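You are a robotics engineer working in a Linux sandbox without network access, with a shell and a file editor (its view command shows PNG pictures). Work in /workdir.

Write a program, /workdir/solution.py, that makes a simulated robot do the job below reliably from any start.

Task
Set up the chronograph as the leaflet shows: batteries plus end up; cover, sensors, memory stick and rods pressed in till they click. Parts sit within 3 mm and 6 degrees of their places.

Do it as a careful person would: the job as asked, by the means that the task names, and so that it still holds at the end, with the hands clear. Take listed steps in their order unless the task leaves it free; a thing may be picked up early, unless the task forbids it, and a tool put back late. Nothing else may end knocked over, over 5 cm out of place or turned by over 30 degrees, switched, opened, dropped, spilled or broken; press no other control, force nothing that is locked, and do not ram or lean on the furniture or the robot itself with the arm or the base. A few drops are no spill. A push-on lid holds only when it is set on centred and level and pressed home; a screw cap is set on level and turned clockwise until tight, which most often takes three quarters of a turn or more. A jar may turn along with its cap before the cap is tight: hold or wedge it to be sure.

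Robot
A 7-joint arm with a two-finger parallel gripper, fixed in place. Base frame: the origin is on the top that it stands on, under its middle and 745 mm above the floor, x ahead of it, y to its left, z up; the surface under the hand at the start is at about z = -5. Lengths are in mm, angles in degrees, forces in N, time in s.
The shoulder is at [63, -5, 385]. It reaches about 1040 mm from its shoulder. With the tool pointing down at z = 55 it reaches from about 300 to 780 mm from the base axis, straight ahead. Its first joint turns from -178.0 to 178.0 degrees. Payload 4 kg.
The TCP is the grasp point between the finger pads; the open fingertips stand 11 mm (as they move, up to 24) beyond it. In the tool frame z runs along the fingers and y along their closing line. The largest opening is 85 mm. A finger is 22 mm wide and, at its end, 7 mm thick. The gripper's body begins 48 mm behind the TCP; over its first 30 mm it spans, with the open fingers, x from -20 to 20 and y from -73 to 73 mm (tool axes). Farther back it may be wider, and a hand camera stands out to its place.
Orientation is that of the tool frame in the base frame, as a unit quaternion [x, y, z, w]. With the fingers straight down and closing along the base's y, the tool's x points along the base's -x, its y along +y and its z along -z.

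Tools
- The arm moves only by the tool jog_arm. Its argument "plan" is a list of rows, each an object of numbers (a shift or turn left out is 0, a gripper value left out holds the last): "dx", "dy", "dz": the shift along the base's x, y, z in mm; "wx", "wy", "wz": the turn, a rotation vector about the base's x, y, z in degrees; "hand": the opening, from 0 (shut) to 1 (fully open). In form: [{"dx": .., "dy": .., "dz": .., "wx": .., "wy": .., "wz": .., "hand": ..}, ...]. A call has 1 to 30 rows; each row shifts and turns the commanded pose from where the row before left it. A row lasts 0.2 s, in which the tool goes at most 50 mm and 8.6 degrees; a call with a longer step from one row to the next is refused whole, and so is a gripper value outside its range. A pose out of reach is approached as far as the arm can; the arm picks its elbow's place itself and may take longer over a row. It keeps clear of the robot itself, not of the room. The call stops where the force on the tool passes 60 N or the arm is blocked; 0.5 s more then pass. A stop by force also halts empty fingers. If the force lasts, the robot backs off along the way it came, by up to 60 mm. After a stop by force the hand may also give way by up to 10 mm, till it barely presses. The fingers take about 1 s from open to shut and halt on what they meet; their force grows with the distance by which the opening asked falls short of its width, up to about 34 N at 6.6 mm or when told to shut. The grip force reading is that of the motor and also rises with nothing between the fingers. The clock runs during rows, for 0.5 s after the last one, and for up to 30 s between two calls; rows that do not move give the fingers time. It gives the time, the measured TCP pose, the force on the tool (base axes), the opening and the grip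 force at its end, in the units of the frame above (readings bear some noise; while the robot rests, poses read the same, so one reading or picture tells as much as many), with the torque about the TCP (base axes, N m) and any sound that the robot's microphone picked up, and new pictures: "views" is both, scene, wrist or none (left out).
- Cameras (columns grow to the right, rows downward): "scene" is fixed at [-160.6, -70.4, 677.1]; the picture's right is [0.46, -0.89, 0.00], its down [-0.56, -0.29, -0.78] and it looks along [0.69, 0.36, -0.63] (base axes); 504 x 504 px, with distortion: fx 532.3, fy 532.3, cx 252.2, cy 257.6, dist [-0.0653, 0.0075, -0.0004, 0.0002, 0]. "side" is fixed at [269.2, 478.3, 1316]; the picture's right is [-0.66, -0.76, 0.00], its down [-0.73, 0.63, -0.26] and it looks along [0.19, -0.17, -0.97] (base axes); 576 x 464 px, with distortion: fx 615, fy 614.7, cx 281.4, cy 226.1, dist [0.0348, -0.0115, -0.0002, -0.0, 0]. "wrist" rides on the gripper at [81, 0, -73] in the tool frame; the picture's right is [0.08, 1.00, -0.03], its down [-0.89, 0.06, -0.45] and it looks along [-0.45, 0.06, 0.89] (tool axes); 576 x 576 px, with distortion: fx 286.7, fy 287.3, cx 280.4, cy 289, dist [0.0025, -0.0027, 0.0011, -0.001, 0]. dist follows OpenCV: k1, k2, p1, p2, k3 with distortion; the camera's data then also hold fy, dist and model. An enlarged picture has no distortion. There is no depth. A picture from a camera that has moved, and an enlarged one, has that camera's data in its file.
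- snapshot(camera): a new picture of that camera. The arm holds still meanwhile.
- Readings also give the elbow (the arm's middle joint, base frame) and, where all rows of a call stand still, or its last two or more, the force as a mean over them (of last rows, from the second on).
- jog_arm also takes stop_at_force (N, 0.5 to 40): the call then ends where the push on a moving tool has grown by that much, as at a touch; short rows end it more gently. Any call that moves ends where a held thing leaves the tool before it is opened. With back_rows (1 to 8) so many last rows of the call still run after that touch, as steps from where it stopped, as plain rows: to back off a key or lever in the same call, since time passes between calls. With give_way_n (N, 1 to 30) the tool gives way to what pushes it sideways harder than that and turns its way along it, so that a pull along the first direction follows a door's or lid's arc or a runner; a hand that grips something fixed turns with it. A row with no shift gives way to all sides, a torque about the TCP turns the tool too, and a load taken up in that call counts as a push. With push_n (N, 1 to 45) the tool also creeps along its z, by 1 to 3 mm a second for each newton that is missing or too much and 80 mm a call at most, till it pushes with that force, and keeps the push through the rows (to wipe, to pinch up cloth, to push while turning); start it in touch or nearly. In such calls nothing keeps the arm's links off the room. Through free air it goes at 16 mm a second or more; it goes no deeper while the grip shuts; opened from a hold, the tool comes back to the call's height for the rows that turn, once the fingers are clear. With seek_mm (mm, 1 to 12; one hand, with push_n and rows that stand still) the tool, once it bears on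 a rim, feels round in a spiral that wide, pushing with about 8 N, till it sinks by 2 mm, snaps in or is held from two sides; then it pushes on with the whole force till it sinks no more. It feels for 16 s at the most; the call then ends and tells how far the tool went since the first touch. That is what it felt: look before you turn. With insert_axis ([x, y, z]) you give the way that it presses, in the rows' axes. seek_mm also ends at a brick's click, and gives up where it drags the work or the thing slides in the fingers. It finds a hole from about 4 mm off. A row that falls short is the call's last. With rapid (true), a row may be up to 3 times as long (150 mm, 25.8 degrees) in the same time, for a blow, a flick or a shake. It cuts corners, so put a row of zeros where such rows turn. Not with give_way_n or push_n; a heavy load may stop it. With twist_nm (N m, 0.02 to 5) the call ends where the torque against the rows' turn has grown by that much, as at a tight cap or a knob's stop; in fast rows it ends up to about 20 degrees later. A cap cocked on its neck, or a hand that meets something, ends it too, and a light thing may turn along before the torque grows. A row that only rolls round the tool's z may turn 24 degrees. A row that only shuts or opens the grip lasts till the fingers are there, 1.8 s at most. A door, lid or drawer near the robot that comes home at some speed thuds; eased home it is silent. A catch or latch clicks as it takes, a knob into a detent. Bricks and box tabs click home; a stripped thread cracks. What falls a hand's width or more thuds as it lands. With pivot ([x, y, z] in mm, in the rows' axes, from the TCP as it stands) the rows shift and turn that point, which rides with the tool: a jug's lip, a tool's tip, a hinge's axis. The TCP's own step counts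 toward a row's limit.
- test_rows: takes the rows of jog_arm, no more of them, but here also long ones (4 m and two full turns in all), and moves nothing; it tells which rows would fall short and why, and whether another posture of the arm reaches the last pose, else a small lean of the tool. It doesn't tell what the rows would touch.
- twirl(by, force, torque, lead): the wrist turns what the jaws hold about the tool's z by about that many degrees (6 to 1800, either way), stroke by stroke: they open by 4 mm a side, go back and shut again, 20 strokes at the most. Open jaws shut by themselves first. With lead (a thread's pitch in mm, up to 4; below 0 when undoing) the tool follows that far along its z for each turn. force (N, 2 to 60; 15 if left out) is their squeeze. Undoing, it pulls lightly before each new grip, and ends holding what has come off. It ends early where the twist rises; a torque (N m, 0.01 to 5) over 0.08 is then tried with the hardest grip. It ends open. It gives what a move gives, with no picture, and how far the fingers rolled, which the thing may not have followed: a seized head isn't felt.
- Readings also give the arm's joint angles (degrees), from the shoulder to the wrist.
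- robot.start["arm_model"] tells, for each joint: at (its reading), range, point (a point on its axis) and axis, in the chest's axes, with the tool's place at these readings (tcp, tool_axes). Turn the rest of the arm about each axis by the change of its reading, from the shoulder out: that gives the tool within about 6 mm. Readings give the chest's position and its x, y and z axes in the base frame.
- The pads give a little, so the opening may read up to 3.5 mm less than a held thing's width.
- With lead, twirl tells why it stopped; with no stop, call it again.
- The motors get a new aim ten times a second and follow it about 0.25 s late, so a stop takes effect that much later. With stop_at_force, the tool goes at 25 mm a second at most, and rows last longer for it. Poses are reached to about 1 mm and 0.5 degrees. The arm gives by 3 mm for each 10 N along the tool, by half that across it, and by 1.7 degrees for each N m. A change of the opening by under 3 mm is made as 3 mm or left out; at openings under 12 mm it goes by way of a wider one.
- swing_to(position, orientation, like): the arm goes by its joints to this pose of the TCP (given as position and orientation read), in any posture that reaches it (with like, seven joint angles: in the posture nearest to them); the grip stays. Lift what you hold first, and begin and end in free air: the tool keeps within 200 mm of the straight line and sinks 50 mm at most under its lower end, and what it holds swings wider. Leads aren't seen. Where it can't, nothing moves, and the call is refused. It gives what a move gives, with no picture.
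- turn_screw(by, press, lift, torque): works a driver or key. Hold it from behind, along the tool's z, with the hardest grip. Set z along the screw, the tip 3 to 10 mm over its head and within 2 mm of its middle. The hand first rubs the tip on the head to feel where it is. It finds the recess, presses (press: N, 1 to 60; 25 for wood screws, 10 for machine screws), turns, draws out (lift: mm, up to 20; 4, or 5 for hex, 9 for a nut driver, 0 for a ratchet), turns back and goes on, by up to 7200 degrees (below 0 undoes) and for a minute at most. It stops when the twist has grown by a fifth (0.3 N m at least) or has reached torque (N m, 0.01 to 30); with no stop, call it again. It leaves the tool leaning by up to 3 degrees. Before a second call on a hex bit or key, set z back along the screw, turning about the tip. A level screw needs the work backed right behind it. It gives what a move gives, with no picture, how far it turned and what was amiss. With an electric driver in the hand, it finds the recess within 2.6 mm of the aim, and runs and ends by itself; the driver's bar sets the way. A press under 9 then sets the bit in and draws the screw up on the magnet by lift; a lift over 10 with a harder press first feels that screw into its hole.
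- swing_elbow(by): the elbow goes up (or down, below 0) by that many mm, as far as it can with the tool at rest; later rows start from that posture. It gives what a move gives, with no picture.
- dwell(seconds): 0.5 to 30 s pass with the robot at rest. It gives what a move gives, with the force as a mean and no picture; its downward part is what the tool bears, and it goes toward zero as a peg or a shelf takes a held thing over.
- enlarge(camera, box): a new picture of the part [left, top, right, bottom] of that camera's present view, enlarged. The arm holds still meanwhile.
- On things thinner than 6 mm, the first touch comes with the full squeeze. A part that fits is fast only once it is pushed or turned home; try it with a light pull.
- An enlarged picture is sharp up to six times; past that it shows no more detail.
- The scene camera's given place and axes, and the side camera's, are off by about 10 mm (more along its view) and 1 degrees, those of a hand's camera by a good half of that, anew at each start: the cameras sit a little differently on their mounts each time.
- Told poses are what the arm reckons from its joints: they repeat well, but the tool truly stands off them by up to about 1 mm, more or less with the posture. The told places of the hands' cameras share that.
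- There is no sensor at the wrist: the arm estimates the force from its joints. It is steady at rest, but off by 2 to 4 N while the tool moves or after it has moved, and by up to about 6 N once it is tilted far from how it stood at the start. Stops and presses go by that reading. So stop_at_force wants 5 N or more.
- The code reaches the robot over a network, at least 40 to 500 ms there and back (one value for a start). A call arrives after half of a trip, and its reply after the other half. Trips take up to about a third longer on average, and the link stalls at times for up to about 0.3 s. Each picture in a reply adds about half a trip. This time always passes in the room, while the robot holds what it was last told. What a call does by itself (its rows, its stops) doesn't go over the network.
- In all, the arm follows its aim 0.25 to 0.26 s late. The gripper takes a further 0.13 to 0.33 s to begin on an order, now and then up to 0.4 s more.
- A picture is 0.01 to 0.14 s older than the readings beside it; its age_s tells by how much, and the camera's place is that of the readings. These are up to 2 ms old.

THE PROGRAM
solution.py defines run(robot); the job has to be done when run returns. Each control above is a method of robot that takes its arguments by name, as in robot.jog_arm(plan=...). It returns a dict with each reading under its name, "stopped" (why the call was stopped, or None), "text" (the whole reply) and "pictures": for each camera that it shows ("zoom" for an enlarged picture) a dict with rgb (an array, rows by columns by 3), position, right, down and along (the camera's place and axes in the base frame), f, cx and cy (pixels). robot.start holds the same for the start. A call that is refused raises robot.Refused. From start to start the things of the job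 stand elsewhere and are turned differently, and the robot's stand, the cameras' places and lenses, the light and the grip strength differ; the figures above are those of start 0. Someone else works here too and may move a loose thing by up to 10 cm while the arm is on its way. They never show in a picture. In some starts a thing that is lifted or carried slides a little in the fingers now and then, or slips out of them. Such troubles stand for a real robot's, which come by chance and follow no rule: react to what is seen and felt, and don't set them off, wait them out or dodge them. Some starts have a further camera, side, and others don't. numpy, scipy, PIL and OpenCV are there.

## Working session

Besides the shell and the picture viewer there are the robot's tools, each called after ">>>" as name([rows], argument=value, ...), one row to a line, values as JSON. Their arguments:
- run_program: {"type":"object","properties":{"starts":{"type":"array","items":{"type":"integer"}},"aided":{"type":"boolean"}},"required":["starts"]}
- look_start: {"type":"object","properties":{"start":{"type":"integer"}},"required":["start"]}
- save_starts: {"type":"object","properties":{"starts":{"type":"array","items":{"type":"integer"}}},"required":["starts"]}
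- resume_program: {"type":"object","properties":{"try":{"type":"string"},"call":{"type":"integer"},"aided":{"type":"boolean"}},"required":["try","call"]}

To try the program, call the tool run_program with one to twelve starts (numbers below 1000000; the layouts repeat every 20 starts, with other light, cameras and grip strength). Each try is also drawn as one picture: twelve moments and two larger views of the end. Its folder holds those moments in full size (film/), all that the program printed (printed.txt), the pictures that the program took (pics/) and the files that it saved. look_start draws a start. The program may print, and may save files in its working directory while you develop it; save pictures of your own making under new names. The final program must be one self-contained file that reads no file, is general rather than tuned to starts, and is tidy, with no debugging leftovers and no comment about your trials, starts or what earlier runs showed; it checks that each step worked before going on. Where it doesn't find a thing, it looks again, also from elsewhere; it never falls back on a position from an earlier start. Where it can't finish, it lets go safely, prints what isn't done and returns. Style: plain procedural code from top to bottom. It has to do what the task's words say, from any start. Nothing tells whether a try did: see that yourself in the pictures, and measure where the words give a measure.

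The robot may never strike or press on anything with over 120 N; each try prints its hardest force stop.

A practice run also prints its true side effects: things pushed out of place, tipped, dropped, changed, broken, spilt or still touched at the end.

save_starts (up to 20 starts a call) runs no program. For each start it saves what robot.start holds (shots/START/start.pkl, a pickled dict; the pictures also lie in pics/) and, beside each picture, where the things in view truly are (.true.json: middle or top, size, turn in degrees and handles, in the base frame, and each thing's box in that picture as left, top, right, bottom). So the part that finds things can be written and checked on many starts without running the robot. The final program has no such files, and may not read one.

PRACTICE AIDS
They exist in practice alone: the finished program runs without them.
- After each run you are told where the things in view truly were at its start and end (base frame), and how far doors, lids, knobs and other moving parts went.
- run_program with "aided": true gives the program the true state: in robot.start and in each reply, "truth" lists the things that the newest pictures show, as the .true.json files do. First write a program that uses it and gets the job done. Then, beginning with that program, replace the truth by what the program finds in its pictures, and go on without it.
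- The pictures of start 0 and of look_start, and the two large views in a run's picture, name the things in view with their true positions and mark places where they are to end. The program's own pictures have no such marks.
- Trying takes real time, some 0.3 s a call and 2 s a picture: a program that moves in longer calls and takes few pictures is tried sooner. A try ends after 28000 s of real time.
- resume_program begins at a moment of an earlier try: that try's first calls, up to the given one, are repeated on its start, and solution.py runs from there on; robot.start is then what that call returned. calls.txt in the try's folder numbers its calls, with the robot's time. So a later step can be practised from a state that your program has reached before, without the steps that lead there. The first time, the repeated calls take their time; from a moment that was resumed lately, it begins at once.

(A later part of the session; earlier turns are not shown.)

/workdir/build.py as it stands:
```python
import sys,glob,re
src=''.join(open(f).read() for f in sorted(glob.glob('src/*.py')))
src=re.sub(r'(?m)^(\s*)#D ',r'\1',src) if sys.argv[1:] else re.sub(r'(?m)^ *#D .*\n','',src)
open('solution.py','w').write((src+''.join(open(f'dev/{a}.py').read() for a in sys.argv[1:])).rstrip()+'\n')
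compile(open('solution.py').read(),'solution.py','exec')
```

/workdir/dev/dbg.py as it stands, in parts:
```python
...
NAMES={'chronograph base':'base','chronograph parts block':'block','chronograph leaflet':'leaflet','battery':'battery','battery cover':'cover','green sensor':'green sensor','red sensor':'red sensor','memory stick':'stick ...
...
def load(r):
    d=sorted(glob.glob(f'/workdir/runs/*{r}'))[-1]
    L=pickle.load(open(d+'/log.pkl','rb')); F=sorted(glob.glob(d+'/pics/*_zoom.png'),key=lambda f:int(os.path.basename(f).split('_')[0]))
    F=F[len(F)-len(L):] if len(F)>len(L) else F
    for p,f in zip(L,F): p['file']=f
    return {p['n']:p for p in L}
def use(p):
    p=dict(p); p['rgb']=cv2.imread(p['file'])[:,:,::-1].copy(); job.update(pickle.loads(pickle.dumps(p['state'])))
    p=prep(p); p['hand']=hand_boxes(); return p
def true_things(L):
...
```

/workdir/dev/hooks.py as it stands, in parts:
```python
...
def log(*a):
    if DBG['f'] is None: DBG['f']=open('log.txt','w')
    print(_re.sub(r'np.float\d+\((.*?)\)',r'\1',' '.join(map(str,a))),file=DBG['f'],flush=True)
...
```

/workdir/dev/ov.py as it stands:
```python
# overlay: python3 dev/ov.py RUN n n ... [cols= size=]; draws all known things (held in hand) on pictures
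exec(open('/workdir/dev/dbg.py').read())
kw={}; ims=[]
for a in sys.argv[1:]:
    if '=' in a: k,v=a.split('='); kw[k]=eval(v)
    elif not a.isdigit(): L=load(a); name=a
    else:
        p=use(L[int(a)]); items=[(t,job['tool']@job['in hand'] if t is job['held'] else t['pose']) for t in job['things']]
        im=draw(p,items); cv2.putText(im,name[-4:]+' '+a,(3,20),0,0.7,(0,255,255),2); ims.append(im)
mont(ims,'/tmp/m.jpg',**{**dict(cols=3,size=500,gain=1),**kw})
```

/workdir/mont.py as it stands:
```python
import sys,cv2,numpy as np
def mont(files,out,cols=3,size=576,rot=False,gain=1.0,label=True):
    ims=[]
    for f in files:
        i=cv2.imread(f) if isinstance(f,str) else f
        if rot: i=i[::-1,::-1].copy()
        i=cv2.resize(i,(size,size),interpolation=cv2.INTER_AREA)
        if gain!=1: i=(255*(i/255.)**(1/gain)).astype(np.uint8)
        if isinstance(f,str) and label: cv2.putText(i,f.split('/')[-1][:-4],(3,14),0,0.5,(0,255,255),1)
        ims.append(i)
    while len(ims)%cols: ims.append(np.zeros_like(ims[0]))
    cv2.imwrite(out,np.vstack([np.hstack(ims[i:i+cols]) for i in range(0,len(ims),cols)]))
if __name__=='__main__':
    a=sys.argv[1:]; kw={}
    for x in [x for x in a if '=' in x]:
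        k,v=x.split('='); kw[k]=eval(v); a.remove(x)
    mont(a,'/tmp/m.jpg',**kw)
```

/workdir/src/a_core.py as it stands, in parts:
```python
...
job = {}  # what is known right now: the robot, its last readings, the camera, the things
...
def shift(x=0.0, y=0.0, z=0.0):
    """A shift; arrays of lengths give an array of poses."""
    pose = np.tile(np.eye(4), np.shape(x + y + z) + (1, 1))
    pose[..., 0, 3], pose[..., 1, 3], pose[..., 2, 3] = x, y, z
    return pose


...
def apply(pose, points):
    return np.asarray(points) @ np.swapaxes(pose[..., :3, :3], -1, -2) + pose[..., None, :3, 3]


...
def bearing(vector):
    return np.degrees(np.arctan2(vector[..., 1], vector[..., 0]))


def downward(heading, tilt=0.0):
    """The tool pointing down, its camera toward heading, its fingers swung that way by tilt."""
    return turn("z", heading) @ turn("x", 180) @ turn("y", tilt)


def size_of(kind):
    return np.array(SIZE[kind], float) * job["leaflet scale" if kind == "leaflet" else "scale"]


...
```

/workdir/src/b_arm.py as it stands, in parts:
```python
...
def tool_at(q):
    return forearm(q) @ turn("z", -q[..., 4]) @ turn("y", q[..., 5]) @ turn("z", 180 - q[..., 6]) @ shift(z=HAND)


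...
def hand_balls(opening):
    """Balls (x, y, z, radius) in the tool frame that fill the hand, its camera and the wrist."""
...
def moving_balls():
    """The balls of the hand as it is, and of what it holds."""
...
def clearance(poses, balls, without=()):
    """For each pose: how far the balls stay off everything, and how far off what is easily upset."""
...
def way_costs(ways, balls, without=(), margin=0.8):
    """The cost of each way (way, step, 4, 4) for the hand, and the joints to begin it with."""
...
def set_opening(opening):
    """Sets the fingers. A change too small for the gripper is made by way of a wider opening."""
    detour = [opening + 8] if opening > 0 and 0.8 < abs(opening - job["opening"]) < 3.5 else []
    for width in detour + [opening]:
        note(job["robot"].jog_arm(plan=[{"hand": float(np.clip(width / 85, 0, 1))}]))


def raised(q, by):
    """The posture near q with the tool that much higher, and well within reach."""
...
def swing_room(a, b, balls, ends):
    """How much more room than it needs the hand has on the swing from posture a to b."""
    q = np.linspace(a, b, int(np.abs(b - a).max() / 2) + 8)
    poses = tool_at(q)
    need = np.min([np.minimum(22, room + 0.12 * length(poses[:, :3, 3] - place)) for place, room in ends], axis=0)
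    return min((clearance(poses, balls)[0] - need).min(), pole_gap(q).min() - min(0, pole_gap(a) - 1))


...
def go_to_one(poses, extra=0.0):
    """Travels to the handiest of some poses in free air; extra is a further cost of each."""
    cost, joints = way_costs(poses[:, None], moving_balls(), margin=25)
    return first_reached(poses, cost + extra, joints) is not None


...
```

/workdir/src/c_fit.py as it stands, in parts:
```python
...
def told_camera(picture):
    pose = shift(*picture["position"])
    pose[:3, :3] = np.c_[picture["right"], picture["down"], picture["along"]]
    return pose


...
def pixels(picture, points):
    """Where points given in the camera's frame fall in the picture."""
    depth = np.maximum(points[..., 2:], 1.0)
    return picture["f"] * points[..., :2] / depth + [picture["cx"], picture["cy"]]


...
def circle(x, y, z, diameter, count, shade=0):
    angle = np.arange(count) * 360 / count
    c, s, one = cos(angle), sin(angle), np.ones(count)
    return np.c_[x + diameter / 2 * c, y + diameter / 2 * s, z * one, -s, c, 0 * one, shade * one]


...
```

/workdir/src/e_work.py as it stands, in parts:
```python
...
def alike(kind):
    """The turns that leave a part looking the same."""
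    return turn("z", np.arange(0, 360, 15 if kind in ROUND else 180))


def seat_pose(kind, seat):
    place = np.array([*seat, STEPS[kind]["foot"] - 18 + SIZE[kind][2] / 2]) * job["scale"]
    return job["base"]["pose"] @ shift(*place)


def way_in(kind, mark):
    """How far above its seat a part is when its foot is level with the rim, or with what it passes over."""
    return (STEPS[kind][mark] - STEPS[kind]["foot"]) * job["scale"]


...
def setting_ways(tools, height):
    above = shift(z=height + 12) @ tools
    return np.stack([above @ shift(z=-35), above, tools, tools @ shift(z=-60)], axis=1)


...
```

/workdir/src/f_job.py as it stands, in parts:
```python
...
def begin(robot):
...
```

```bash
cd /workdir && cat > lg.sh <<'E'
# bash lg.sh RUNDIRSUFFIX from to [grep -v pattern]
d=$(ls -d /workdir/runs/*$1 | tail -1)
awk -v a=$2 -v b=$3 '/^  #/{n=substr($1,2)+0} n>=a&&n<=b' $d/log.txt | grep -v -E "${4:-zzzz}" | sed -E 's/ [0-9]+s (jog_a|swing)/ \1/; s/stop_at_force/saf/; s/jog_a //; s/  +/ /g; s/, /,/g' | cut -c1-190
E
bash lg.sh 012_start21 243 300 "^  #"; echo; bash lg.sh 012_start21 247 256 pic; echo; bash lg.sh 012_start23 119 170 "^  #"; bash lg.sh 012_start23 135 142;  echo;  bash lg.sh 012_start23 172 221 "pic|saf=12"
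```

```text
 first 0.91 [-0.07 -0. -0.01 -0. -0.17 0. -1.66 -1.34]
in_hand stick 0.91 [-0.07 -0.01 -1.67 -0. -0.17 0. ] 1.7
base 0.87 [ 0.1 -0.16 0. 0. 0. 0.15]
 first 0.91 [ 0.05 -0. -0. 0. 0.15 -0.03 -0.7 1.17]
in_hand stick 0.91 [ 0.06 0. -0.71 0. 0.15 -0.03] 0.7
creep err [ 0.61 -0.02 0.34 0.02 0.36 -0.41] rim 11.8
touch [ 1.21 0.08 11.91 0.02 0.36 -0.41]
push [ 1.21 0.08 7.81 -0.1 0.14 0.05]
seek [ 0.91 0.58 7.51 -0.45 0.05 -1.22]
!! insert failed
base 0.88 [0.25 0.32 0. 0. 0. 0.02]
 first 0.91 [ 0.03 -0. 0. 0. 0.08 -0.02 0.19 0.64]
in_hand stick 0.94 [ 0.03 0. 0.19 0. 0.08 -0.02] 0.2
creep err [ 0.4 0.37 0.65 -0.59 -0.25 0.05] rim 11.8
touch [ 0.5 0.57 11.42 -0.59 -0.25 0.05]
push [ 1. 0.47 7.22 -0.36 -0.27 -0.06]
seek [ 0.1 0.57 7.22 -0.48 -0.37 -1.21]
!! insert failed
base 0.84 [-0.06 0.08 0. 0. 0. -0.02]
 first 0.91 [ 0.06 -0. -0. 0. 0.16 -0.03 -0.39 1.28]
in_hand stick 0.94 [ 0.06 -0. -0.39 0. 0.16 -0.03] 0.4
creep err [ 0.09 0.14 -0.06 -0.34 0.26 -0.24] rim 11.8
touch [ 0.29 0.54 11.71 -0.24 0.03 -0.24]
push [ 0.89 0.44 7.41 -0.12 0.02 -0.24]
seek [ 0.39 0.74 7.61 -0.6 -0.3 -0.7 ]
!! insert failed
base 0.85 [-0.21 0.06 0. 0. 0. -0.02]
 first 0.91 [ 0.04 -0. 0. 0. 0.1 -0.02 0.1 0.82]
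in_hand stick 0.94 [ 0.04 -0. 0.11 0. 0.1 -0.02] 0.1
creep err [-0.07 -0.12 0.43 -0.14 -0.08 -0.2 ] rim 11.8
touch [ 0.73 0.38 11.6 -0.02 -0.09 -0.2 ]
push [ 0.83 0.08 7.3 0.08 -0.33 -0.09]
seek [-1.27 2.08 5.2 -1.59 0.58 -0.89]

base 0.87 [ 0.1 -0.16 0. 0. 0. 0.15]
 first 0.91 [ 0.05 -0. -0. 0. 0.15 -0.03 -0.7 1.17]
in_hand stick 0.91 [ 0.06 0. -0.71 0. 0.15 -0.03] 0.7
 #249 saf=12 d=[0.1,-0.3,-35.5] -> [335.4,235.1,81.3] F [-0.1,1.3,-0.1] w 8.7
 #250 saf=12 d=[-0.0,-0.1,-6.1] -> [334.9,235.2,75.6] F [-0.9,0.1,-1.3] w 8.7
 #251 saf=12 d=[0.5,-0.2,-4.4] -> [336.0,235.0,71.5] F [-0.7,0.4,-0.6] w 8.7
creep err [ 0.61 -0.02 0.34 0.02 0.36 -0.41] rim 11.8
 #252 saf=7 d=[-0.6,0.0,-22.1] -> [336.6,235.1,69.3] F [-0.8,0.6,2.9] w 8.7 stopped in row 5: touch
touch [ 1.21 0.08 11.91 0.02 0.36 -0.41]
 #253 push_n=15 d=[0.0,0.0,0.0] -> [336.6,235.1,65.2] F [-0.7,-1.1,13.4] w 8.7
push [ 1.21 0.08 7.81 -0.1 0.14 0.05]
 #254 d=[0.0,0.0,5.4] -> [336.5,235.1,65.2] F [2.0,0.2,0.9] w 8.7
 #255 push_n=12 seek_mm=2.5 d=[0.0,0.0,0.0] -> [336.3,235.6,64.9] F [0.9,-4.5,7.6] w 8.7 the tool went since the first touch: [-0.3,0.5,-0.3]
seek [ 0.91 0.58 7.51 -0.45 0.05 -1.22]
 #256 d=[0.0,0.0,3.2] -> [336.3,235.6,65.0] F [1.7,-3.1,1.0] w 8.7
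!! insert failed

close_look cover 0.72 [-0.28 0.8 -0. 0. 0. 0.07]
creep err [0.44 0.08 0.67 0.13 0.19 0.22]
 first 0.92 [-0.03 0.32 -0. 0.09 0.24 0.08 -0.71 -0.29]
in_hand cover 0.92 [-0.03 0.33 -0.71 0.09 0.24 0.08] 1.0
base 0.96 [ 0.33 0.25 0. 0. 0. -0.03]
 first 0.89 [-0.01 -0.01 0. 0.03 -0.06 0.03 0.19 -0.35]
in_hand cover 0.89 [-0.01 -0.01 0.19 0.03 -0.06 0.03] 0.3
creep err [-0.2 -0.26 0.4 0.1 0.12 -0.28] rim 4.8
touch [ 0.4 0.24 5.31 0.19 -0.38 -0.17]
push [ 2.4 1.74 4.91 0.16 -0.49 0.08]
press_home cover 0.0
touch [ 0.54 -0.05 6.06 -0.17 -0.19 0. ]
pressed [ 0.44 -0.25 5.36 0.11 -0.03 -0.11] [-2.5 -2.2 24.1] False
press_home cover 0.0
touch [ 0.14 -0.45 5.96 0.21 0.3 0. ]
pressed [-0.66 -1.15 5.06 0.11 -0.03 0. ] [-2.9 -3. 21.1] False
close_look cover 0.29 [ 2.88 3.6 -0. 0. 0. -0.9 ]
close_look cover 0.41 [ 1.85 4.29 -0. 0. 0. -0.34]
close_look cover 0.27 [6.1 2.47 0. 0. 0. 0.19]
 #135 saf=12 d=[0.2,0.2,-3.8] -> [392.7,126.2,90.3] F [-0.6,-0.5,-0.7] w 33.2
creep err [-0.2 -0.26 0.4 0.1 0.12 -0.28] rim 4.8
 #136 saf=7 d=[0.2,0.3,-35.1] -> [393.3,126.7,68.5] F [-0.7,-1.0,-0.4] w 33.2 stopped in row 18: touch
touch [ 0.4 0.24 5.31 0.19 -0.38 -0.17]
 #137 push_n=15 d=[0.0,0.0,0.0] -> [395.3,128.2,68.1] F [1.6,-2.0,11.0] w 33.2
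push [ 2.4 1.74 4.91 0.16 -0.49 0.08]
 #138 d=[0.0,0.0,4.5] -> [394.8,127.8,68.0] F [1.0,1.0,3.0] w 33.2
 #139 d=[0,0,0] -> [392.6,126.5,66.1] F [2.0,0.2,-1.5] w 42.8
 #140 d=[-0.3,-0.3,60.0] -> [392.9,126.4,126.3] F [-1.8,-0.2,-1.3] w 42.8
 #141 d=[0,0,0] -> [392.8,126.4,126.1] F [-1.8,-0.2,-1.4] w 0.0
 #142 swing -> [391.9,125.9,118.3] F [-1.8,0.1,-2.1] w 0.0 q [ 21 36 0 124 0 20 -54]
press_home cover 0.0

 #172 d=[0,0,0] -> [401.2,183.7,311.9] F [0.1,-0.2,-1.0] w 49.6
 #173 swing -> [748.0,49.0,192.5] F [-1.5,0.7,-0.1] w 49.6 q [ 4 65 2 36 -2 79 -53]
 #174 swing -> [775.8,51.2,102.9] F [-2.0,-0.1,-3.7] w 49.6 q [ 4 77 2 25 -2 78 -53]
close_look green sensor 0.45 [-1.01 0.65 0. 0. 0. -0.38]
 #176 saf=12 d=[-0.3,0.7,-42.6] -> [776.1,51.8,60.4] F [-0.9,0.3,-1.0] w 49.6
 #177 saf=12 d=[-0.7,-0.3,-16.3] -> [775.8,51.6,44.1] F [-0.1,0.3,0.3] w 49.6
 #178 saf=12 d=[-0.4,-0.1,-6.0] -> [775.2,51.5,38.5] F [-0.2,0.9,0.3] w 49.6
creep err [-0.17 -0.03 0.44 -0.16 0.2 0.07]
 #179 d=[0,0,0] -> [775.6,52.1,39.6] F [-0.2,0.8,1.7] w 40.8
!! grasp failed 40.8 28.509637947644254
 #180 d=[0,0,0] -> [775.1,51.4,38.4] F [0.1,0.3,0.2] w 50.0
 #181 d=[0.3,0.1,64.7] -> [775.5,52.2,102.8] F [-0.1,0.7,-0.8] w 50.0
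!! find_again green sensor
 #182 swing -> [771.4,43.2,283.7] F [-2.3,0.4,0.7] w 50.0 q [ 7 56 0 40 7 74 -38]
 merit 0.56 [ 0.72 -0.75 -0. 0. 0. 0.81]
== fetch green sensor (-115,0) [10.4,10.4,10.4]
 #184 d=[0,0,0] -> [772.1,43.6,283.4] F [-1.0,0.1,-2.7] w 50.0
 #185 swing -> [775.7,50.5,103.0] F [1.0,-1.5,0.4] w 50.0 q [ 4 77 1 25 -1 78 -53]
close_look green sensor 0.47 [-0.9 0.36 -0. 0. 0. -0.2 ]
 #187 saf=12 d=[-0.5,0.5,-42.9] -> [775.2,51.7,60.0] F [-0.7,0.2,-0.5] w 50.0
 #188 saf=12 d=[-0.0,-0.6,-15.9] -> [774.9,51.1,43.3] F [0.0,0.8,-1.4] w 50.0
 #189 saf=12 d=[0.3,0.0,-5.2] -> [775.2,51.0,38.5] F [0.9,0.2,0.1] w 50.0
creep err [ 0.01 -0.14 0.44 0. -0. 0.12]
 #190 d=[0,0,0] -> [775.3,51.0,38.8] F [0.8,0.2,0.3] w 40.8
!! grasp failed 40.8 28.509637947644254
 #191 d=[0,0,0] -> [775.3,50.9,38.8] F [0.9,0.2,0.1] w 50.0
 #192 d=[-0.1,0.2,64.3] -> [775.4,50.7,103.2] F [0.4,-0.6,-1.4] w 50.0
!! find_again green sensor
 #193 swing -> [771.7,43.7,283.0] F [-2.1,-1.0,-2.0] w 50.0 q [ 7 56 2 40 6 74 -37]
 merit 0.53 [ 0.89 -0.76 -0. 0. 0. 0.78]
== fetch green sensor (-115,0) [10.3,10.3,10.3]
 #195 d=[0,0,0] -> [771.7,43.2,283.4] F [-2.5,-1.1,-1.6] w 50.0
 #196 swing -> [776.3,50.6,103.8] F [-1.3,0.2,-0.2] w 50.0 q [ 4 77 2 25 -2 78 -52]
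close_look green sensor 0.49 [-1.04 -0.01 -0. 0. 0. -0.21]
 #198 saf=12 d=[-0.7,0.4,-42.3] -> [775.2,50.1,60.7] F [-1.6,-1.4,-0.5] w 50.0
 #199 saf=12 d=[-0.2,0.3,-16.6] -> [774.7,50.4,44.5] F [-0.7,-0.3,-0.8] w 50.0
 #200 saf=12 d=[0.3,-0.0,-6.4] -> [775.4,50.4,38.3] F [-1.8,-0.3,-0.8] w 50.0
creep err [ 0.35 0.03 0.24 -0.21 0.1 0.02]
 #201 d=[0,0,0] -> [775.5,50.4,38.6] F [-1.9,-0.4,-0.3] w 40.4
!! grasp failed 40.4 28.509637947644254
 #202 d=[0,0,0] -> [775.5,50.4,38.5] F [-1.8,-0.4,-0.7] w 49.6
 #203 d=[-0.5,-0.0,64.6] -> [775.2,50.4,102.9] F [0.1,0.0,-1.4] w 49.6
!! find_again green sensor
 #204 swing -> [768.1,45.7,284.1] F [-0.5,-0.5,-0.5] w 49.6 q [ 9 61 1 28 10 86 -69]
 merit 0.58 [ 0.47 -0.7 0. 0. 0. 0.94]
== fetch green sensor (-115,0) [9.7,9.7,9.7]
 #206 d=[0,0,0] -> [768.4,45.6,283.5] F [-0.7,-0.1,-2.2] w 40.8
 #207 swing -> [775.9,49.3,103.2] F [-1.0,-1.2,-0.9] w 40.8 q [ 4 77 0 24 0 78 -65]
close_look green sensor 0.53 [-0.75 1.12 -0. 0. 0. 0.11]
 #209 saf=12 d=[-0.7,1.3,-42.2] -> [774.7,50.1,60.7] F [-0.4,1.5,-1.8] w 40.8
 #210 saf=12 d=[0.1,0.7,-16.6] -> [774.1,51.5,44.6] F [-1.0,-0.6,-2.2] w 40.8
 #211 saf=12 d=[0.7,-0.7,-6.5] -> [775.2,50.7,37.8] F [-0.8,0.3,-0.8] w 40.8
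creep err [ 0.42 -0.09 -0.26 -0.1 0.06 -0.03]
 #212 d=[0,0,0] -> [775.2,50.8,38.2] F [-1.3,0.9,-0.6] w 28.4
 #213 saf=35 d=[0.0,0.0,8.0] -> [775.6,50.4,45.9] F [-0.5,0.7,-1.5] w 28.4
 #214 d=[0.0,0.1,40.0] -> [775.5,50.7,86.2] F [1.7,0.3,-0.6] w 28.4
 first 0.92 [-0.07 0.33 -0.01 0.1 -0.45 -0.04 -1.56 -1.15]
in_hand green sensor 0.98 [-1.38 0.27 -0.08 0.34 -0.86 -0.13] 1.7
!! put_aside 48
 #216 swing -> [587.4,-54.6,384.7] F [-1.2,-0.1,-0.6] w 28.4 q [-6 31 -1 69 1 80 5]
 #217 swing -> [587.3,-54.4,84.5] F [-0.2,-0.6,-0.5] w 28.4 q [-6 52 0 90 1 37 5]
 first 0.84 [ 0. -0.01 -0. -0. 0.04 -0.01 0. 0.05]
in_hand green sensor 0.84 [ 0. -0.01 0. -0. 0.04 -0.01] 0.0
 #219 saf=12 d=[0.5,-0.4,-35.0] -> [588.3,-55.2,50.2] F [-0.1,1.2,-2.6] w 28.4
 #220 saf=7 d=[-0.0,0.2,-20.1] -> [588.9,-55.3,38.4] F [0.0,0.7,-1.0] w 28.4 stopped in row 12: touch
touch [ 0.63 -0.32 0.26 0.1 0.13 0.02]
 #221 d=[0,0,0] -> [588.9,-55.3,38.3] F [0.3,0.7,-1.4] w 38.0
```

```bash
cd /workdir && grep -h -E "^   leaflet|candidates leaflet|STOCK" runs/012*/log.txt | cut -c1-150; bash lg.sh 012_start24 150 191 "pic|saf=12"; grep " pic " runs/012_start24/log.txt | tail -12 | awk '{printf "%s:%s ",$1,substr($3,1,14)}';  bash lg.sh 012_start22 246 252; bash lg.sh 012_start22 350 356
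```

```text
candidates leaflet 18 [(0.32, [421, 518, 115]), (0.29, [499, 650, 123]), (0.15, [391, 654, 122]), (0.1, [686, -283, 134])]
candidates leaflet 18 [(0.39, [414, 520, 104]), (0.18, [402, 657, 112]), (0.15, [526, 654, 111]), (0.15, [392, 222, 126])]
STOCK None 0.980756000730387 -11.875833283128644 [-1.06 -3.21  0.05 -0.16 -0.42 -0.32]
   leaflet [415.14 513.99 112.13] -2
candidates leaflet 18 [(0.39, [601, 290, 132]), (0.19, [90, 825, 112]), (0.17, [134, 792, 117]), (0.16, [591, 279, 154])]
candidates leaflet 18 [(0.37, [595, 286, 117]), (0.14, [172, 753, 112])]
STOCK None 0.9331830147373896 -0.39444954267107946 [ 0.17  3.58 21.97 -0.26 -0.08 -0.19]
   leaflet [592.04 276.99 126.62] -33
candidates leaflet 18 [(0.56, [579, 181, 124]), (0.16, [918, 71, 126]), (0.1, [395, 233, 110]), (0.1, [360, 16, 122])]
candidates leaflet 18 [(0.57, [577, 196, 132]), (0.21, [381, 251, 105]), (0.15, [908, 83, 131]), (0.12, [118, 1041, 129])]
STOCK None 0.9503212649214752 -3.91420047147289 [-4.   -3.94 -5.14  0.47 -0.79 -0.16]
   leaflet [580.32 202.48 125.98] -31
candidates leaflet 18 [(0.58, [558, -21, 124]), (0.39, [570, -24, 97]), (0.21, [470, 619, 131]), (0.11, [807, 140, 124])]
candidates leaflet 18 [(0.59, [557, -18, 140]), (0.4, [570, -23, 115]), (0.14, [475, 652, 111]), (0.11, [815, 121, 136])]
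STOCK None 1.0235594934198178 -5.043338047146392 [ -2.28  -3.28 -20.18  -0.31   0.38  -0.4 ]
   leaflet [569.96  -9.34 127.35] -81
close_look battery 0.57 [ 0.67 -0.22 -0. 0. 0. -0. ]
SEATED battery True True
== fetch cover (0,22) [16.8,17.1,18.2]
 #151 d=[0,0,0] -> [293.4,196.4,129.9] F [-0.3,-0.1,0.4] w 50.4
 #152 swing -> [193.3,141.0,97.4] F [-0.5,0.7,1.7] w 50.4 q [ 15 44 -14 136 -8 21 65]
close_look cover 0.67 [-0.26 -0.18 0. 0. 0. -0.02]
 #154 saf=12 d=[-17.2,1.7,-39.2] -> [176.5,142.7,57.7] F [0.7,0.5,1.8] w 50.4
 #155 saf=12 d=[-7.1,0.7,-14.3] -> [169.0,143.7,43.6] F [0.3,0.5,1.5] w 50.4
 #156 saf=12 d=[-2.0,-0.0,-5.7] -> [167.4,143.3,37.5] F [0.6,1.1,2.5] w 50.4
creep err [ 0.38 -0.39 -0.43 -0.03 0.12 0.1 ]
 #157 d=[0,0,0] -> [167.3,142.8,40.7] F [2.3,-0.6,9.8] w 32.0
!! grasp failed 32.0 35.82458226969362
 #158 d=[0,0,0] -> [166.4,142.5,43.7] F [0.9,-0.2,0.8] w 49.9
 #159 d=[26.9,-1.6,53.6] -> [194.5,142.1,91.6] F [0.6,0.6,1.5] w 49.9
!! find_again cover
 #160 swing -> [211.9,175.5,277.8] F [-0.5,-0.7,1.4] w 49.9 q [ 42 1 -7 133 0 46 11]
 merit 0.65 [-11.42 -0.44 0. 0. 0. 2.83]
== fetch cover (0,22) [26.0,27.9]
 #162 d=[0,0,0] -> [212.0,175.4,277.6] F [-0.5,-0.5,1.4] w 75.9
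 #163 swing -> [185.4,169.1,67.2] F [-0.9,0.8,2.0] w 75.9 q [ 34 75 -32 96 26 77 139]
close_look cover 0.52 [ 0.05 0.86 -0. 0. 0. -0.05]
 #165 saf=12 d=[-21.1,-28.4,-23.4] -> [164.3,140.6,43.7] F [-0.6,1.0,2.3] w 75.9
 #166 saf=12 d=[-7.7,-10.9,-8.7] -> [156.2,129.6,34.9] F [0.3,1.6,2.2] w 75.9
 #167 saf=12 d=[-2.5,-4.0,-3.2] -> [154.4,125.4,31.6] F [-0.7,1.9,2.5] w 75.9
creep err [ 0.71 -0.16 -0.09 0.22 -0.03 -0.29]
 #168 d=[0,0,0] -> [154.2,125.6,32.3] F [-1.2,2.3,4.6] w 53.1
!! grasp failed 53.1 35.82458226969362
 #169 d=[0,0,0] -> [154.3,125.7,31.8] F [-1.2,0.5,3.2] w 75.9
 #170 d=[30.9,44.2,35.4] -> [184.5,169.2,67.8] F [-1.0,0.2,1.7] w 75.9
!! find_again cover
 #171 swing -> [162.3,195.2,277.3] F [1.2,-0.7,1.4] w 75.9 q [ 55 -1 -6 135 0 46 29]
 merit 0.2 [ 5.07 3.16 -0. 0. 0. -4.51]
 #173 swing -> [224.6,139.3,277.4] F [-0.9,-0.2,2.0] w 75.9 q [ 42 -2 3 136 0 46 -9]
 merit 0.18 [ 5.1 1.99 0. 0. 0. -4.37]
 #175 swing -> [226.9,96.1,277.6] F [0.4,0.3,0.3] w 75.9 q [ 14 -4 -14 138 -2 46 -27]
candidates cover 1 [(0.61,[146,85,11])]
 #177 swing -> [202.4,147.6,277.6] F [0.6,-0.8,1.3] w 75.9 q [ 38 -3 -8 136 0 46 14]
candidates cover 1 [(0.59,[146,85,11])]
== fetch cover (0,22) [23.7,24.1,24.4]
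 #179 d=[0,0,0] -> [202.6,147.5,277.7] F [0.5,-0.9,1.3] w 75.9
 #180 swing -> [199.9,118.6,76.3] F [0.0,1.9,1.6] w 75.9 q [ 47 62 17 110 -17 61 -148]
close_look cover 0.67 [-0.08 0.43 -0. 0. 0. -0.01]
 #182 saf=12 d=[-28.0,-16.7,-27.8] -> [171.3,101.4,48.7] F [0.4,0.8,1.5] w 75.9
 #183 saf=12 d=[-9.9,-6.1,-10.9] -> [161.9,95.3,37.3] F [-0.4,0.7,2.1] w 75.9
 #184 saf=12 d=[-4.4,-2.3,-3.4] -> [157.6,91.7,34.1] F [0.1,1.2,0.8] w 75.9
creep err [ 0.1 -1.26 0.2 -0. -0.4 0.03]
 #185 d=[0,0,0] -> [156.7,92.2,36.8] F [-0.8,0.0,9.7] w 43.7
 #186 saf=35 d=[0.0,0.0,8.0] -> [157.2,92.4,41.7] F [-0.3,0.4,0.9] w 41.6
 #187 d=[25.7,15.7,26.3] -> [183.0,108.0,68.1] F [-1.3,1.4,0.4] w 41.6
 first 0.07 [-0.01 0.08 -0.01 0.03 0.01 0.01 -1.9 -0.3 ]
in_hand cover 0.25 [ 8.38 -0.82 -0.8 -0.62 -14.47 -1.08] 21.8
!! put_aside 48
!! put_aside 48
 #189 swing -> [258.7,80.8,280.3] F [0.1,-0.5,0.5] w 41.2 q [ 27 -2 5 136 0 47 -112]
real 328 cpu 63
#143:check_in_hand/ #150:close_look/sit #153:close_look/fet #161:look_at/find_a #164:close_look/fet #172:look_at/find_a #174:look_at/find_a #176:look_at/<lambd #178:look_at/search #181:close_look/fet #188:check_in_hand/ #190:look_at/run  #246 saf=12 d=[0.7,-0.2,-15.4] -> [554.7,-288.8,64.3] F [1.6,-0.5,2.0] w 20.7
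 #247 saf=12 d=[-0.4,0.2,-6.9] -> [553.6,-288.4,57.1] F [2.3,-0.6,2.4] w 20.7
creep err [-0.75 0.23 -0.28 -0.09 0.14 -0.24]
 #248 d=[0,0,0] -> [553.7,-288.5,57.2] F [2.4,-0.7,2.6] w 8.5
 #249 saf=35 d=[0.0,0.0,19.2] -> [553.9,-288.5,76.4] F [1.1,1.0,0.7] w 8.5
 #250 d=[0.1,0.1,40.0] -> [554.3,-288.5,116.6] F [0.9,-0.4,-0.7] w 8.5
 #251 pic check_in_hand/mount
 first 0.81 [-0.04 -0. 0. -0. -0.09 -0. 0.4 -0.73]
in_hand stick 0.81 [-0.04 -0. 0.4 -0. -0.09 -0. ] 0.4
!! put_aside 48
 #252 swing -> [603.0,-37.5,314.0] F [0.2,0.4,1.3] w 8.5 q [-4 36 0 73 0 71 4]
 #350 saf=12 d=[0.4,-0.0,-15.7] -> [506.8,-266.3,123.3] F [0.6,1.9,1.1] w 24.1
 #351 saf=12 d=[0.0,-0.0,-6.2] -> [506.8,-266.3,116.9] F [1.5,1.7,2.3] w 24.1
creep err [-0. 0.04 -0.2 -0.07 0.22 -0.01]
 #352 d=[0,0,0] -> [506.8,-266.3,117.0] F [1.5,1.8,2.4] w 11.2
 #353 saf=35 d=[0.0,0.0,26.7] -> [506.8,-266.5,143.2] F [-0.1,1.1,-0.3] w 11.2
 #354 d=[0.2,0.0,40.0] -> [507.4,-266.5,183.4] F [1.3,2.1,0.6] w 11.2
 #355 pic check_in_hand/mount
 first 0.76 [ 0.03 -0.06 -0. 0.11 -0.21 0. -0.25 0.51]
in_hand rod 0.76 [ 0.03 -0.06 -0.25 0.11 -0.21 0. ] 0.4
!! put_aside 48
 #356 swing -> [454.5,-159.2,161.2] F [1.1,-0.8,0.1] w 11.2 q [-22 36 1 109 0 35 53]
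```

```bash
cd /workdir && cat > dev/tru.py <<'E'
# changes of true poses of big things over a run: python3 dev/tru.py RUN [names]
exec(open('/workdir/dev/dbg.py').read())
L=load(sys.argv[1]); last={}
for n,p in L.items():
    for t in p['truth'] or []:
        k=NAMES.get(t['name'])
        if k in (sys.argv[2:] or ('leaflet','base')):
            v=np.r_[t['centre'],t['yaw'],t['tilt']]
            if k not in last or np.abs(v-last[k][0]).max()>1.5: print(k,'after',last.get(k,(0,0))[1],'at',n,p['tag'],v); last[k]=(v,n)
            last[k]=(last[k][0],n)
E
python3 dev/tru.py 012_start23 leaflet; cat > /tmp/a.py <<'E'
exec(open('/workdir/dev/dbg.py').read())
L=load('012_start22')
for n,kind,seat in((251,'stick',(55,-30)),(355,'rod',(115,-38))):
    p=use(L[n]); goals=seat_pose(kind,seat)@alike(kind)
    ways = setting_ways(goals @ np.linalg.inv(job["in hand"]), way_in(kind,'over'))
    cost, joints = way_costs(ways, hand_balls(job["opening"] + 9), [job["held"]], .8); print(np.sort(cost)[:5],job['joints'])
    i=cost.argmin(); q=joints[i]; pose=ways[i,0]; balls=moving_balls()
    ends = [(end[:3, 3], clearance(end, balls)[0] - 2) for end in (tool_at(job["joints"]), pose)]; print(ends,q)
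    for h in (90,220):
        stops=[job['joints'],raised(job['joints'],h),raised(q,h),q]; print([round(swing_room(a,b,balls,ends),1) for a,b in zip(stops,stops[1:])])
E
python3 /tmp/a.py; python3 dev/ov.py 012_start24 153 164 181 188 190 012_start23 175 cols=3 size=420
```

```text
leaflet after 0 at 15 survey/take_stock/run [581. 197. 125. -31.   0.]
leaflet after 175 at 183 look_at/find_again [590. 210. 125. -26.   0.]
leaflet after 208 at 215 check_in_hand/mount [592. 213. 125. -25.   0.]
[0.88 1.06] [-30.1  53.5   0.5  78.3  -0.4  48.4   4.4]
[(array([ 553.42, -288.61,  115.87]), np.float64(5.8996223508674746)), (array([355.48, 134.07, 126.6 ]), np.float64(30.652280530504456))] [ 24.23  33.32   0.   129.41   0.    17.27 -55.  ]
[np.float64(-8.8), np.float64(-8.8), np.float64(10.7)]
[np.float64(-15.5), np.float64(-14.1), np.float64(10.7)]
[0.07 0.08 0.08 0.09 0.09] [-31.2  42.1  -0.5  88.4   0.7  49.6  65. ]
[(array([ 506.67, -267.39,  183.32]), np.float64(9.623360423776461)), (array([401.11,  98.08, 193.86]), np.float64(31.819436634231423))] [ 15.88  25.39   0.   120.9    0.    33.72  -1.39]
[np.float64(-8.8), np.float64(-8.8), np.float64(11.8)]
[np.float64(-12.6), np.float64(-10.4), np.float64(11.8)]
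```

View /tmp/m.jpg

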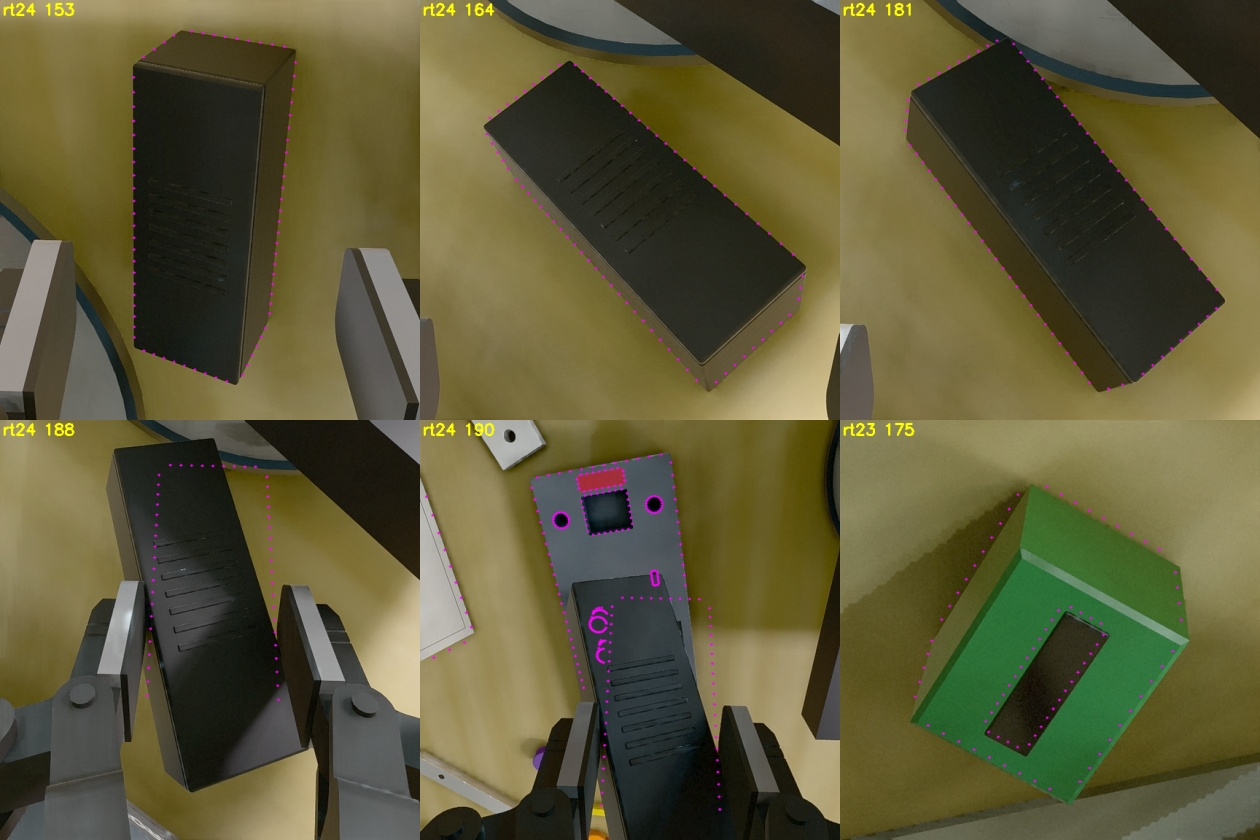

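```bash
cd /workdir && cat > /tmp/a.py <<'E'
exec(open('/workdir/dev/dbg.py').read())
o=[]
for s in range(20,40):
    T=true_things(load(f'0[01][09]_start{s}'))
    o+=[(s,t['t']['size']) for t in T if t['kind']=='leaflet']
print(o)
L=load('012_start23'); print([L[max(L)]['state']['leaflet scale']]); print([(n,p['tag'][:12]) for n,p in L.items() if n<32 or n>485])
E
python3 /tmp/a.py | sed 's/\.0//g'; bash lg.sh 012_start23 490 527 "^  #";  bash lg.sh 012_start21 488 506 "^  #"; python3 dev/ov.py 012_start23 15 16 183 490 494 012_start22 434 cols=3 size=460
```

```text
[(20, [411, 189, 260]), (21, [400, 183, 252]), (22, [400, 184, 253]), (23, [406, 186, 256]), (24, [417, 191, 263]), (25, [410, 188, 259]), (26, [401, 184, 253]), (27, [418, 192, 264]), (28, [418, 192, 264]), (29, [393, 180, 248]), (30, [411, 188, 259]), (31, [407, 187, 257]), (32, [399, 183, 252]), (33, [407, 187, 257]), (34, [417, 191, 264]), (35, [392, 180, 247]), (37, [388, 178, 245]), (38, [414, 190, 262]), (39, [401, 184, 253])]
[np.float64(1147197887006283)]
[(3, 'survey/take_'), (4, 'survey/take_'), (5, 'survey/take_'), (7, 'survey/take_'), (8, 'survey/take_'), (9, 'survey/take_'), (11, 'survey/take_'), (12, 'survey/take_'), (13, 'survey/take_'), (15, 'survey/take_'), (16, 'survey/take_'), (17, 'survey/take_'), (19, 'survey/take_'), (20, 'survey/take_'), (21, 'survey/take_'), (23, 'survey/take_'), (24, 'survey/take_'), (25, 'survey/take_'), (27, 'views_of_bas'), (29, 'views_of_bas'), (31, 'views_of_bas'), (490, 'close_look/s'), (495, 'close_look/f'), (497, 'look_at/find'), (499, 'look_at/find'), (501, 'look_at/<lam'), (503, 'look_at/sear'), (505, 'look_at/sear'), (507, 'look_at/sear'), (509, 'look_at/look'), (510, 'look_round/<'), (511, 'look_round/<'), (512, 'look_round/<'), (513, 'look_round/<'),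 (515, 'look_at/look'), (516, 'look_round/<'), (517, 'look_round/<'), (518, 'look_round/<'), (519, 'look_round/<'), (521, 'look_at/look'), (522, 'look_round/<'), (523, 'look_round/<'), (524, 'look_round/<'), (525, 'look_round/<'), (527, 'look_at/sear'), (530, 'close_look/f'), (537, 'check_in_han'), (539, 'check_base/s'), (540, 'check_base/s'), (541, 'check_in_han'), (548, 'close_look/s'), (550, 'look_at/run')]
close_look screen 0.23 [ 0.01 -1.13 0. 0. 0. -0.07]
SEATED screen True True
== fetch screen (115,0) [1.8,1.8,2.7]
close_look screen 0.0 [ 7.13 -4.35 -0. 0. 0. -0.12]
!! find_again screen
 merit 0.0 [-11.02 2.24 0. 0. 0. -0.33]
 merit 0.0 [19.79 6.56 -0. 0. 0. -0.11]
candidates screen 1 []
candidates screen 1 [(0.16,[603,-208,15]),(0.13,[613,-199,38]),(0.1,[655,-152,26])]
candidates screen 1 []
candidates screen 1 []
candidates screen 1 [(0.1,[673,-243,26])]
candidates screen 12 [(0.63,[780,-252,3]),(0.14,[434,165,3])]
candidates screen 1 [(0.7,[778,-252,3]),(0.11,[798,-259,3])]
== fetch screen (115,0) [2.6,4.0,4.0]
creep err [0.52 0.09 0.07 0.13 0.03 0.3 ] rim 16.7
touch [ 0.72 0.59 2.43 -0.03 0.04 0.3 ]
close_look screen 0.18 [ 0.48 -3.09 0. 0. 0. 0.3 ]
close_look screen 0.47 [0.6 0.19 0. 0. 0. 0.26]
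SEATED screen True True
== fetch screen (115,0) [1.7,2.5,2.9]
close_look screen 0.0 [ 4.08 1.98 -0. 0. 0. -1.21]
!! find_again screen
 merit 0.0 [ -6.57 -20. -0. 0. 0. -1.25]
 merit 0.0 [-16.34 -20.81 0. 0. 0. -4.55]
candidates screen 1 [(0.53,[600,234,-5]),(0.13,[391,439,-5])]
candidates screen 1 [(0.64,[599,234,-5])]
== fetch screen (115,0) [1.8,1.8,2.6]Traceback (most recent call last):
  File "/workdir/dev/ov.py", line 8, in <module>
    p=use(L[int(a)]); items=[(t,job['tool']@job['in hand'] if t is job['held'] else t['pose']) for t in job['things']]
          ~^^^^^^^^
KeyError: 494
```

```bash
cd /workdir && cat > /tmp/a.py <<'E'
exec(open('/workdir/dev/dbg.py').read())
L=load('012_start23'); p=use(L[175]); lf=job['things'][1]; B=hand_balls(50)
for d in (0,30,65):
    T=job['tool']@shift(z=d); P=apply(np.linalg.inv(lf['pose'])@T,B[:,:3]); c=[clearance(T[None],b[None],[job['things'][2]])[1][0] for b in B]
    for i in np.argsort(c)[:3]: print(d,B[i],P[i],round(c[i],1))
print(size_of('leaflet')/2, bearing(job['tool'][:,0]))
E
python3 /tmp/a.py; python3 dev/ov.py 012_start23 15 16 183 490 548 012_start22 434 cols=3 size=460
```

```text
0 [-7.   29.   16.77  4.5 ] [229.41 -64.7   21.02] 21.1
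0 [-7.   29.    8.77  4.5 ] [229.41 -58.21  25.7 ] 24.2
0 [-6.   32.   -1.23  7.5 ] [229.39 -51.95  34.12] 27.6
30 [-7.   29.   16.77  4.5 ] [229.39 -89.03   3.46] 14.0
30 [-7.   29.    8.77  4.5 ] [229.39 -82.54   8.14] 14.9
30 [-6.   32.   -1.23  7.5 ] [229.37 -76.28  16.56] 15.4
65 [   0.    0. -112.   43.] [245.52   1.72  37.95] 5.9
65 [ -6.    43.   -27.23  13.  ] [225.77 -89.66  19.73] 9.0
65 [-6.   32.   -1.23  7.5 ] [ 229.35 -104.66   -3.92] 10.9
[204.97 159.82   1.01] -49.91822928728277
```

View /tmp/m.jpg

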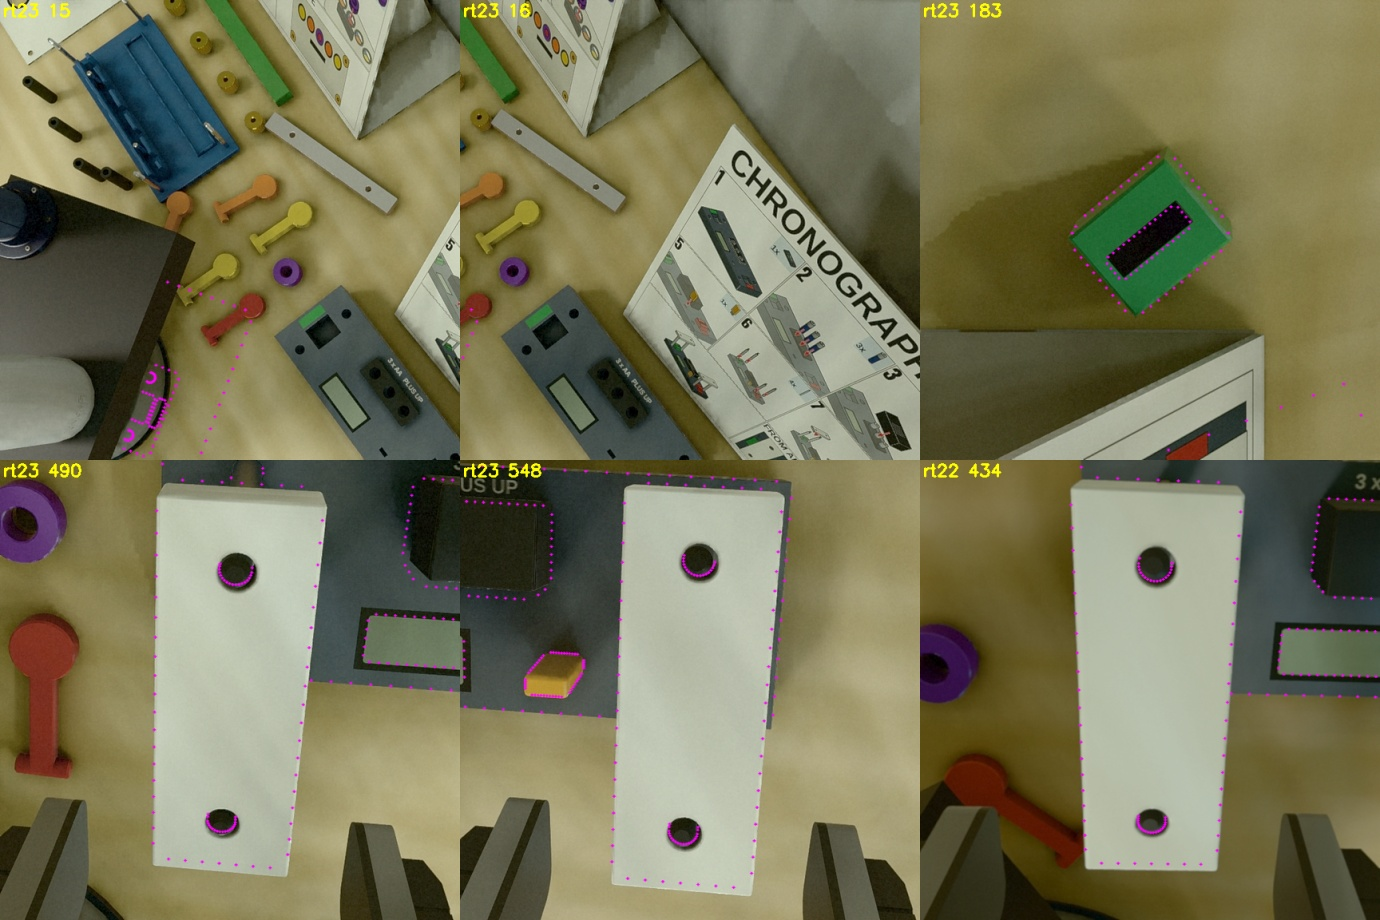

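```bash
cd /workdir && cat > dev/exp4.py <<'E'
def run(robot):
    begin(robot); import pickle; out=[]
    set_opening(50)
    for h in (0,60,120,180,240,300):
        if go_to_one((shift(330,-170,260)@downward(h,0))[None]):
            p=robot.snapshot(camera='scene')['pictures']['scene']; u,v=pixels(p,apply(np.linalg.inv(told_camera(p)),apply(job['tool'],[0,0,-100])))[0]
            u,v=np.clip([u,v],130,374); z=robot.enlarge(camera='scene',box=[int(u-130),int(v-130),int(u+130),int(v+130)])['pictures']['zoom']
            out.append((dict(z),job['tool']))
    pickle.dump(out,open('hand.pkl','wb'))
E
sed -i 's/330,-170,260/330,330,200/' dev/exp4.py; python3 build.py exp4
```

```text
(no output)
```

>>> run_program(starts=[20], aided=true)

```text
start 20: the program ran to its end; ended at 42 s after 20 calls; force stops 0; side effects: none; picture: runs/013_start20/film.png
truly, at the start (base frame, mm): chronograph base middle [267.0, 292.0, 14.0], turned 176.0 degrees; battery middle [706.0, 165.0, 19.0], turned 74.0 degrees; battery middle [349.0, 391.0, 19.0], turned -4.0 degrees; battery middle [608.0, 463.0, 19.0], turned 88.0 degrees; light screen middle [466.0, 222.0, 1.0], turned -15.0 degrees; light screen middle [540.0, 292.0, 1.0], turned 18.0 degrees; green sensor middle [551.0, 439.0, 9.0], turned -145.0 degrees; red sensor middle [656.0, 488.0, 9.0], turned -161.0 degrees; battery cover middle [323.0, 121.0, 10.0], turned -31.0 degrees; memory stick middle [708.0, 261.0, 28.0], turned -170.0 degrees; screen rod middle [656.0, 247.0, 69.0], turned -86.0 degrees; screen rod middle [643.0, 299.0, 69.0], turned 61.0 degrees; screen rod middle [630.0, 351.0, 69.0], turned 41.0 degrees; screen rod middle [617.0, 402.0, 69.0], turned 86.0 degrees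; keeper bar middle [-27.0, 438.0, 0.0], turned 15.0 degrees; yellow paddle middle [6.0, 355.0, -1.0], turned 3.0 degrees
truly, at the end (base frame, mm): chronograph base middle [267.0, 292.0, 14.0], turned 176.0 degrees; battery middle [706.0, 165.0, 19.0], turned 74.0 degrees; battery middle [349.0, 391.0, 19.0], turned -4.0 degrees; battery middle [608.0, 463.0, 19.0], turned 88.0 degrees; light screen middle [466.0, 222.0, 1.0], turned -15.0 degrees; light screen middle [540.0, 292.0, 1.0], turned 18.0 degrees; green sensor middle [551.0, 439.0, 9.0], turned -145.0 degrees; red sensor middle [656.0, 488.0, 9.0], turned -161.0 degrees; battery cover middle [323.0, 121.0, 10.0], turned -31.0 degrees; memory stick middle [708.0, 261.0, 28.0], turned -170.0 degrees; screen rod middle [656.0, 247.0, 69.0], turned -86.0 degrees; screen rod middle [643.0, 299.0, 69.0], turned 61.0 degrees; screen rod middle [630.0, 351.0, 69.0], turned 41.0 degrees; screen rod middle [617.0, 402.0, 69.0], turned 86.0 degrees; chronograph leaflet middle [382.0, 567.0, 124.0], turned 4.0 degrees; reducer ring middle [73.0, 301.0, 4.0], turned -123.0 degrees
```

```bash
cd /workdir && cat > dev/t_hand.py <<'E'
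exec(open('/workdir/dev/dbg.py').read())
ims=[]
for p,T in pickle.load(open(glob.glob('runs/013*/hand.pkl')[0],'rb')):
    im=(255*(p['rgb'][:,:,::-1]/255.)**.55).astype(np.uint8).copy(); B=hand_balls(50); P=apply(np.linalg.inv(told_camera(p))@T,B[:,:3])
    for q,b,d in zip(pixels(p,P),B,P[:,2]): cv2.circle(im,tuple(q.astype(int)),int(b[3]*p['f']/d),(255,0,255),1,cv2.LINE_AA)
    ims.append(im)
mont(ims,'/tmp/m.jpg',cols=3,size=480,gain=1)
E
python3 dev/t_hand.py
```

```text
(no output)
```

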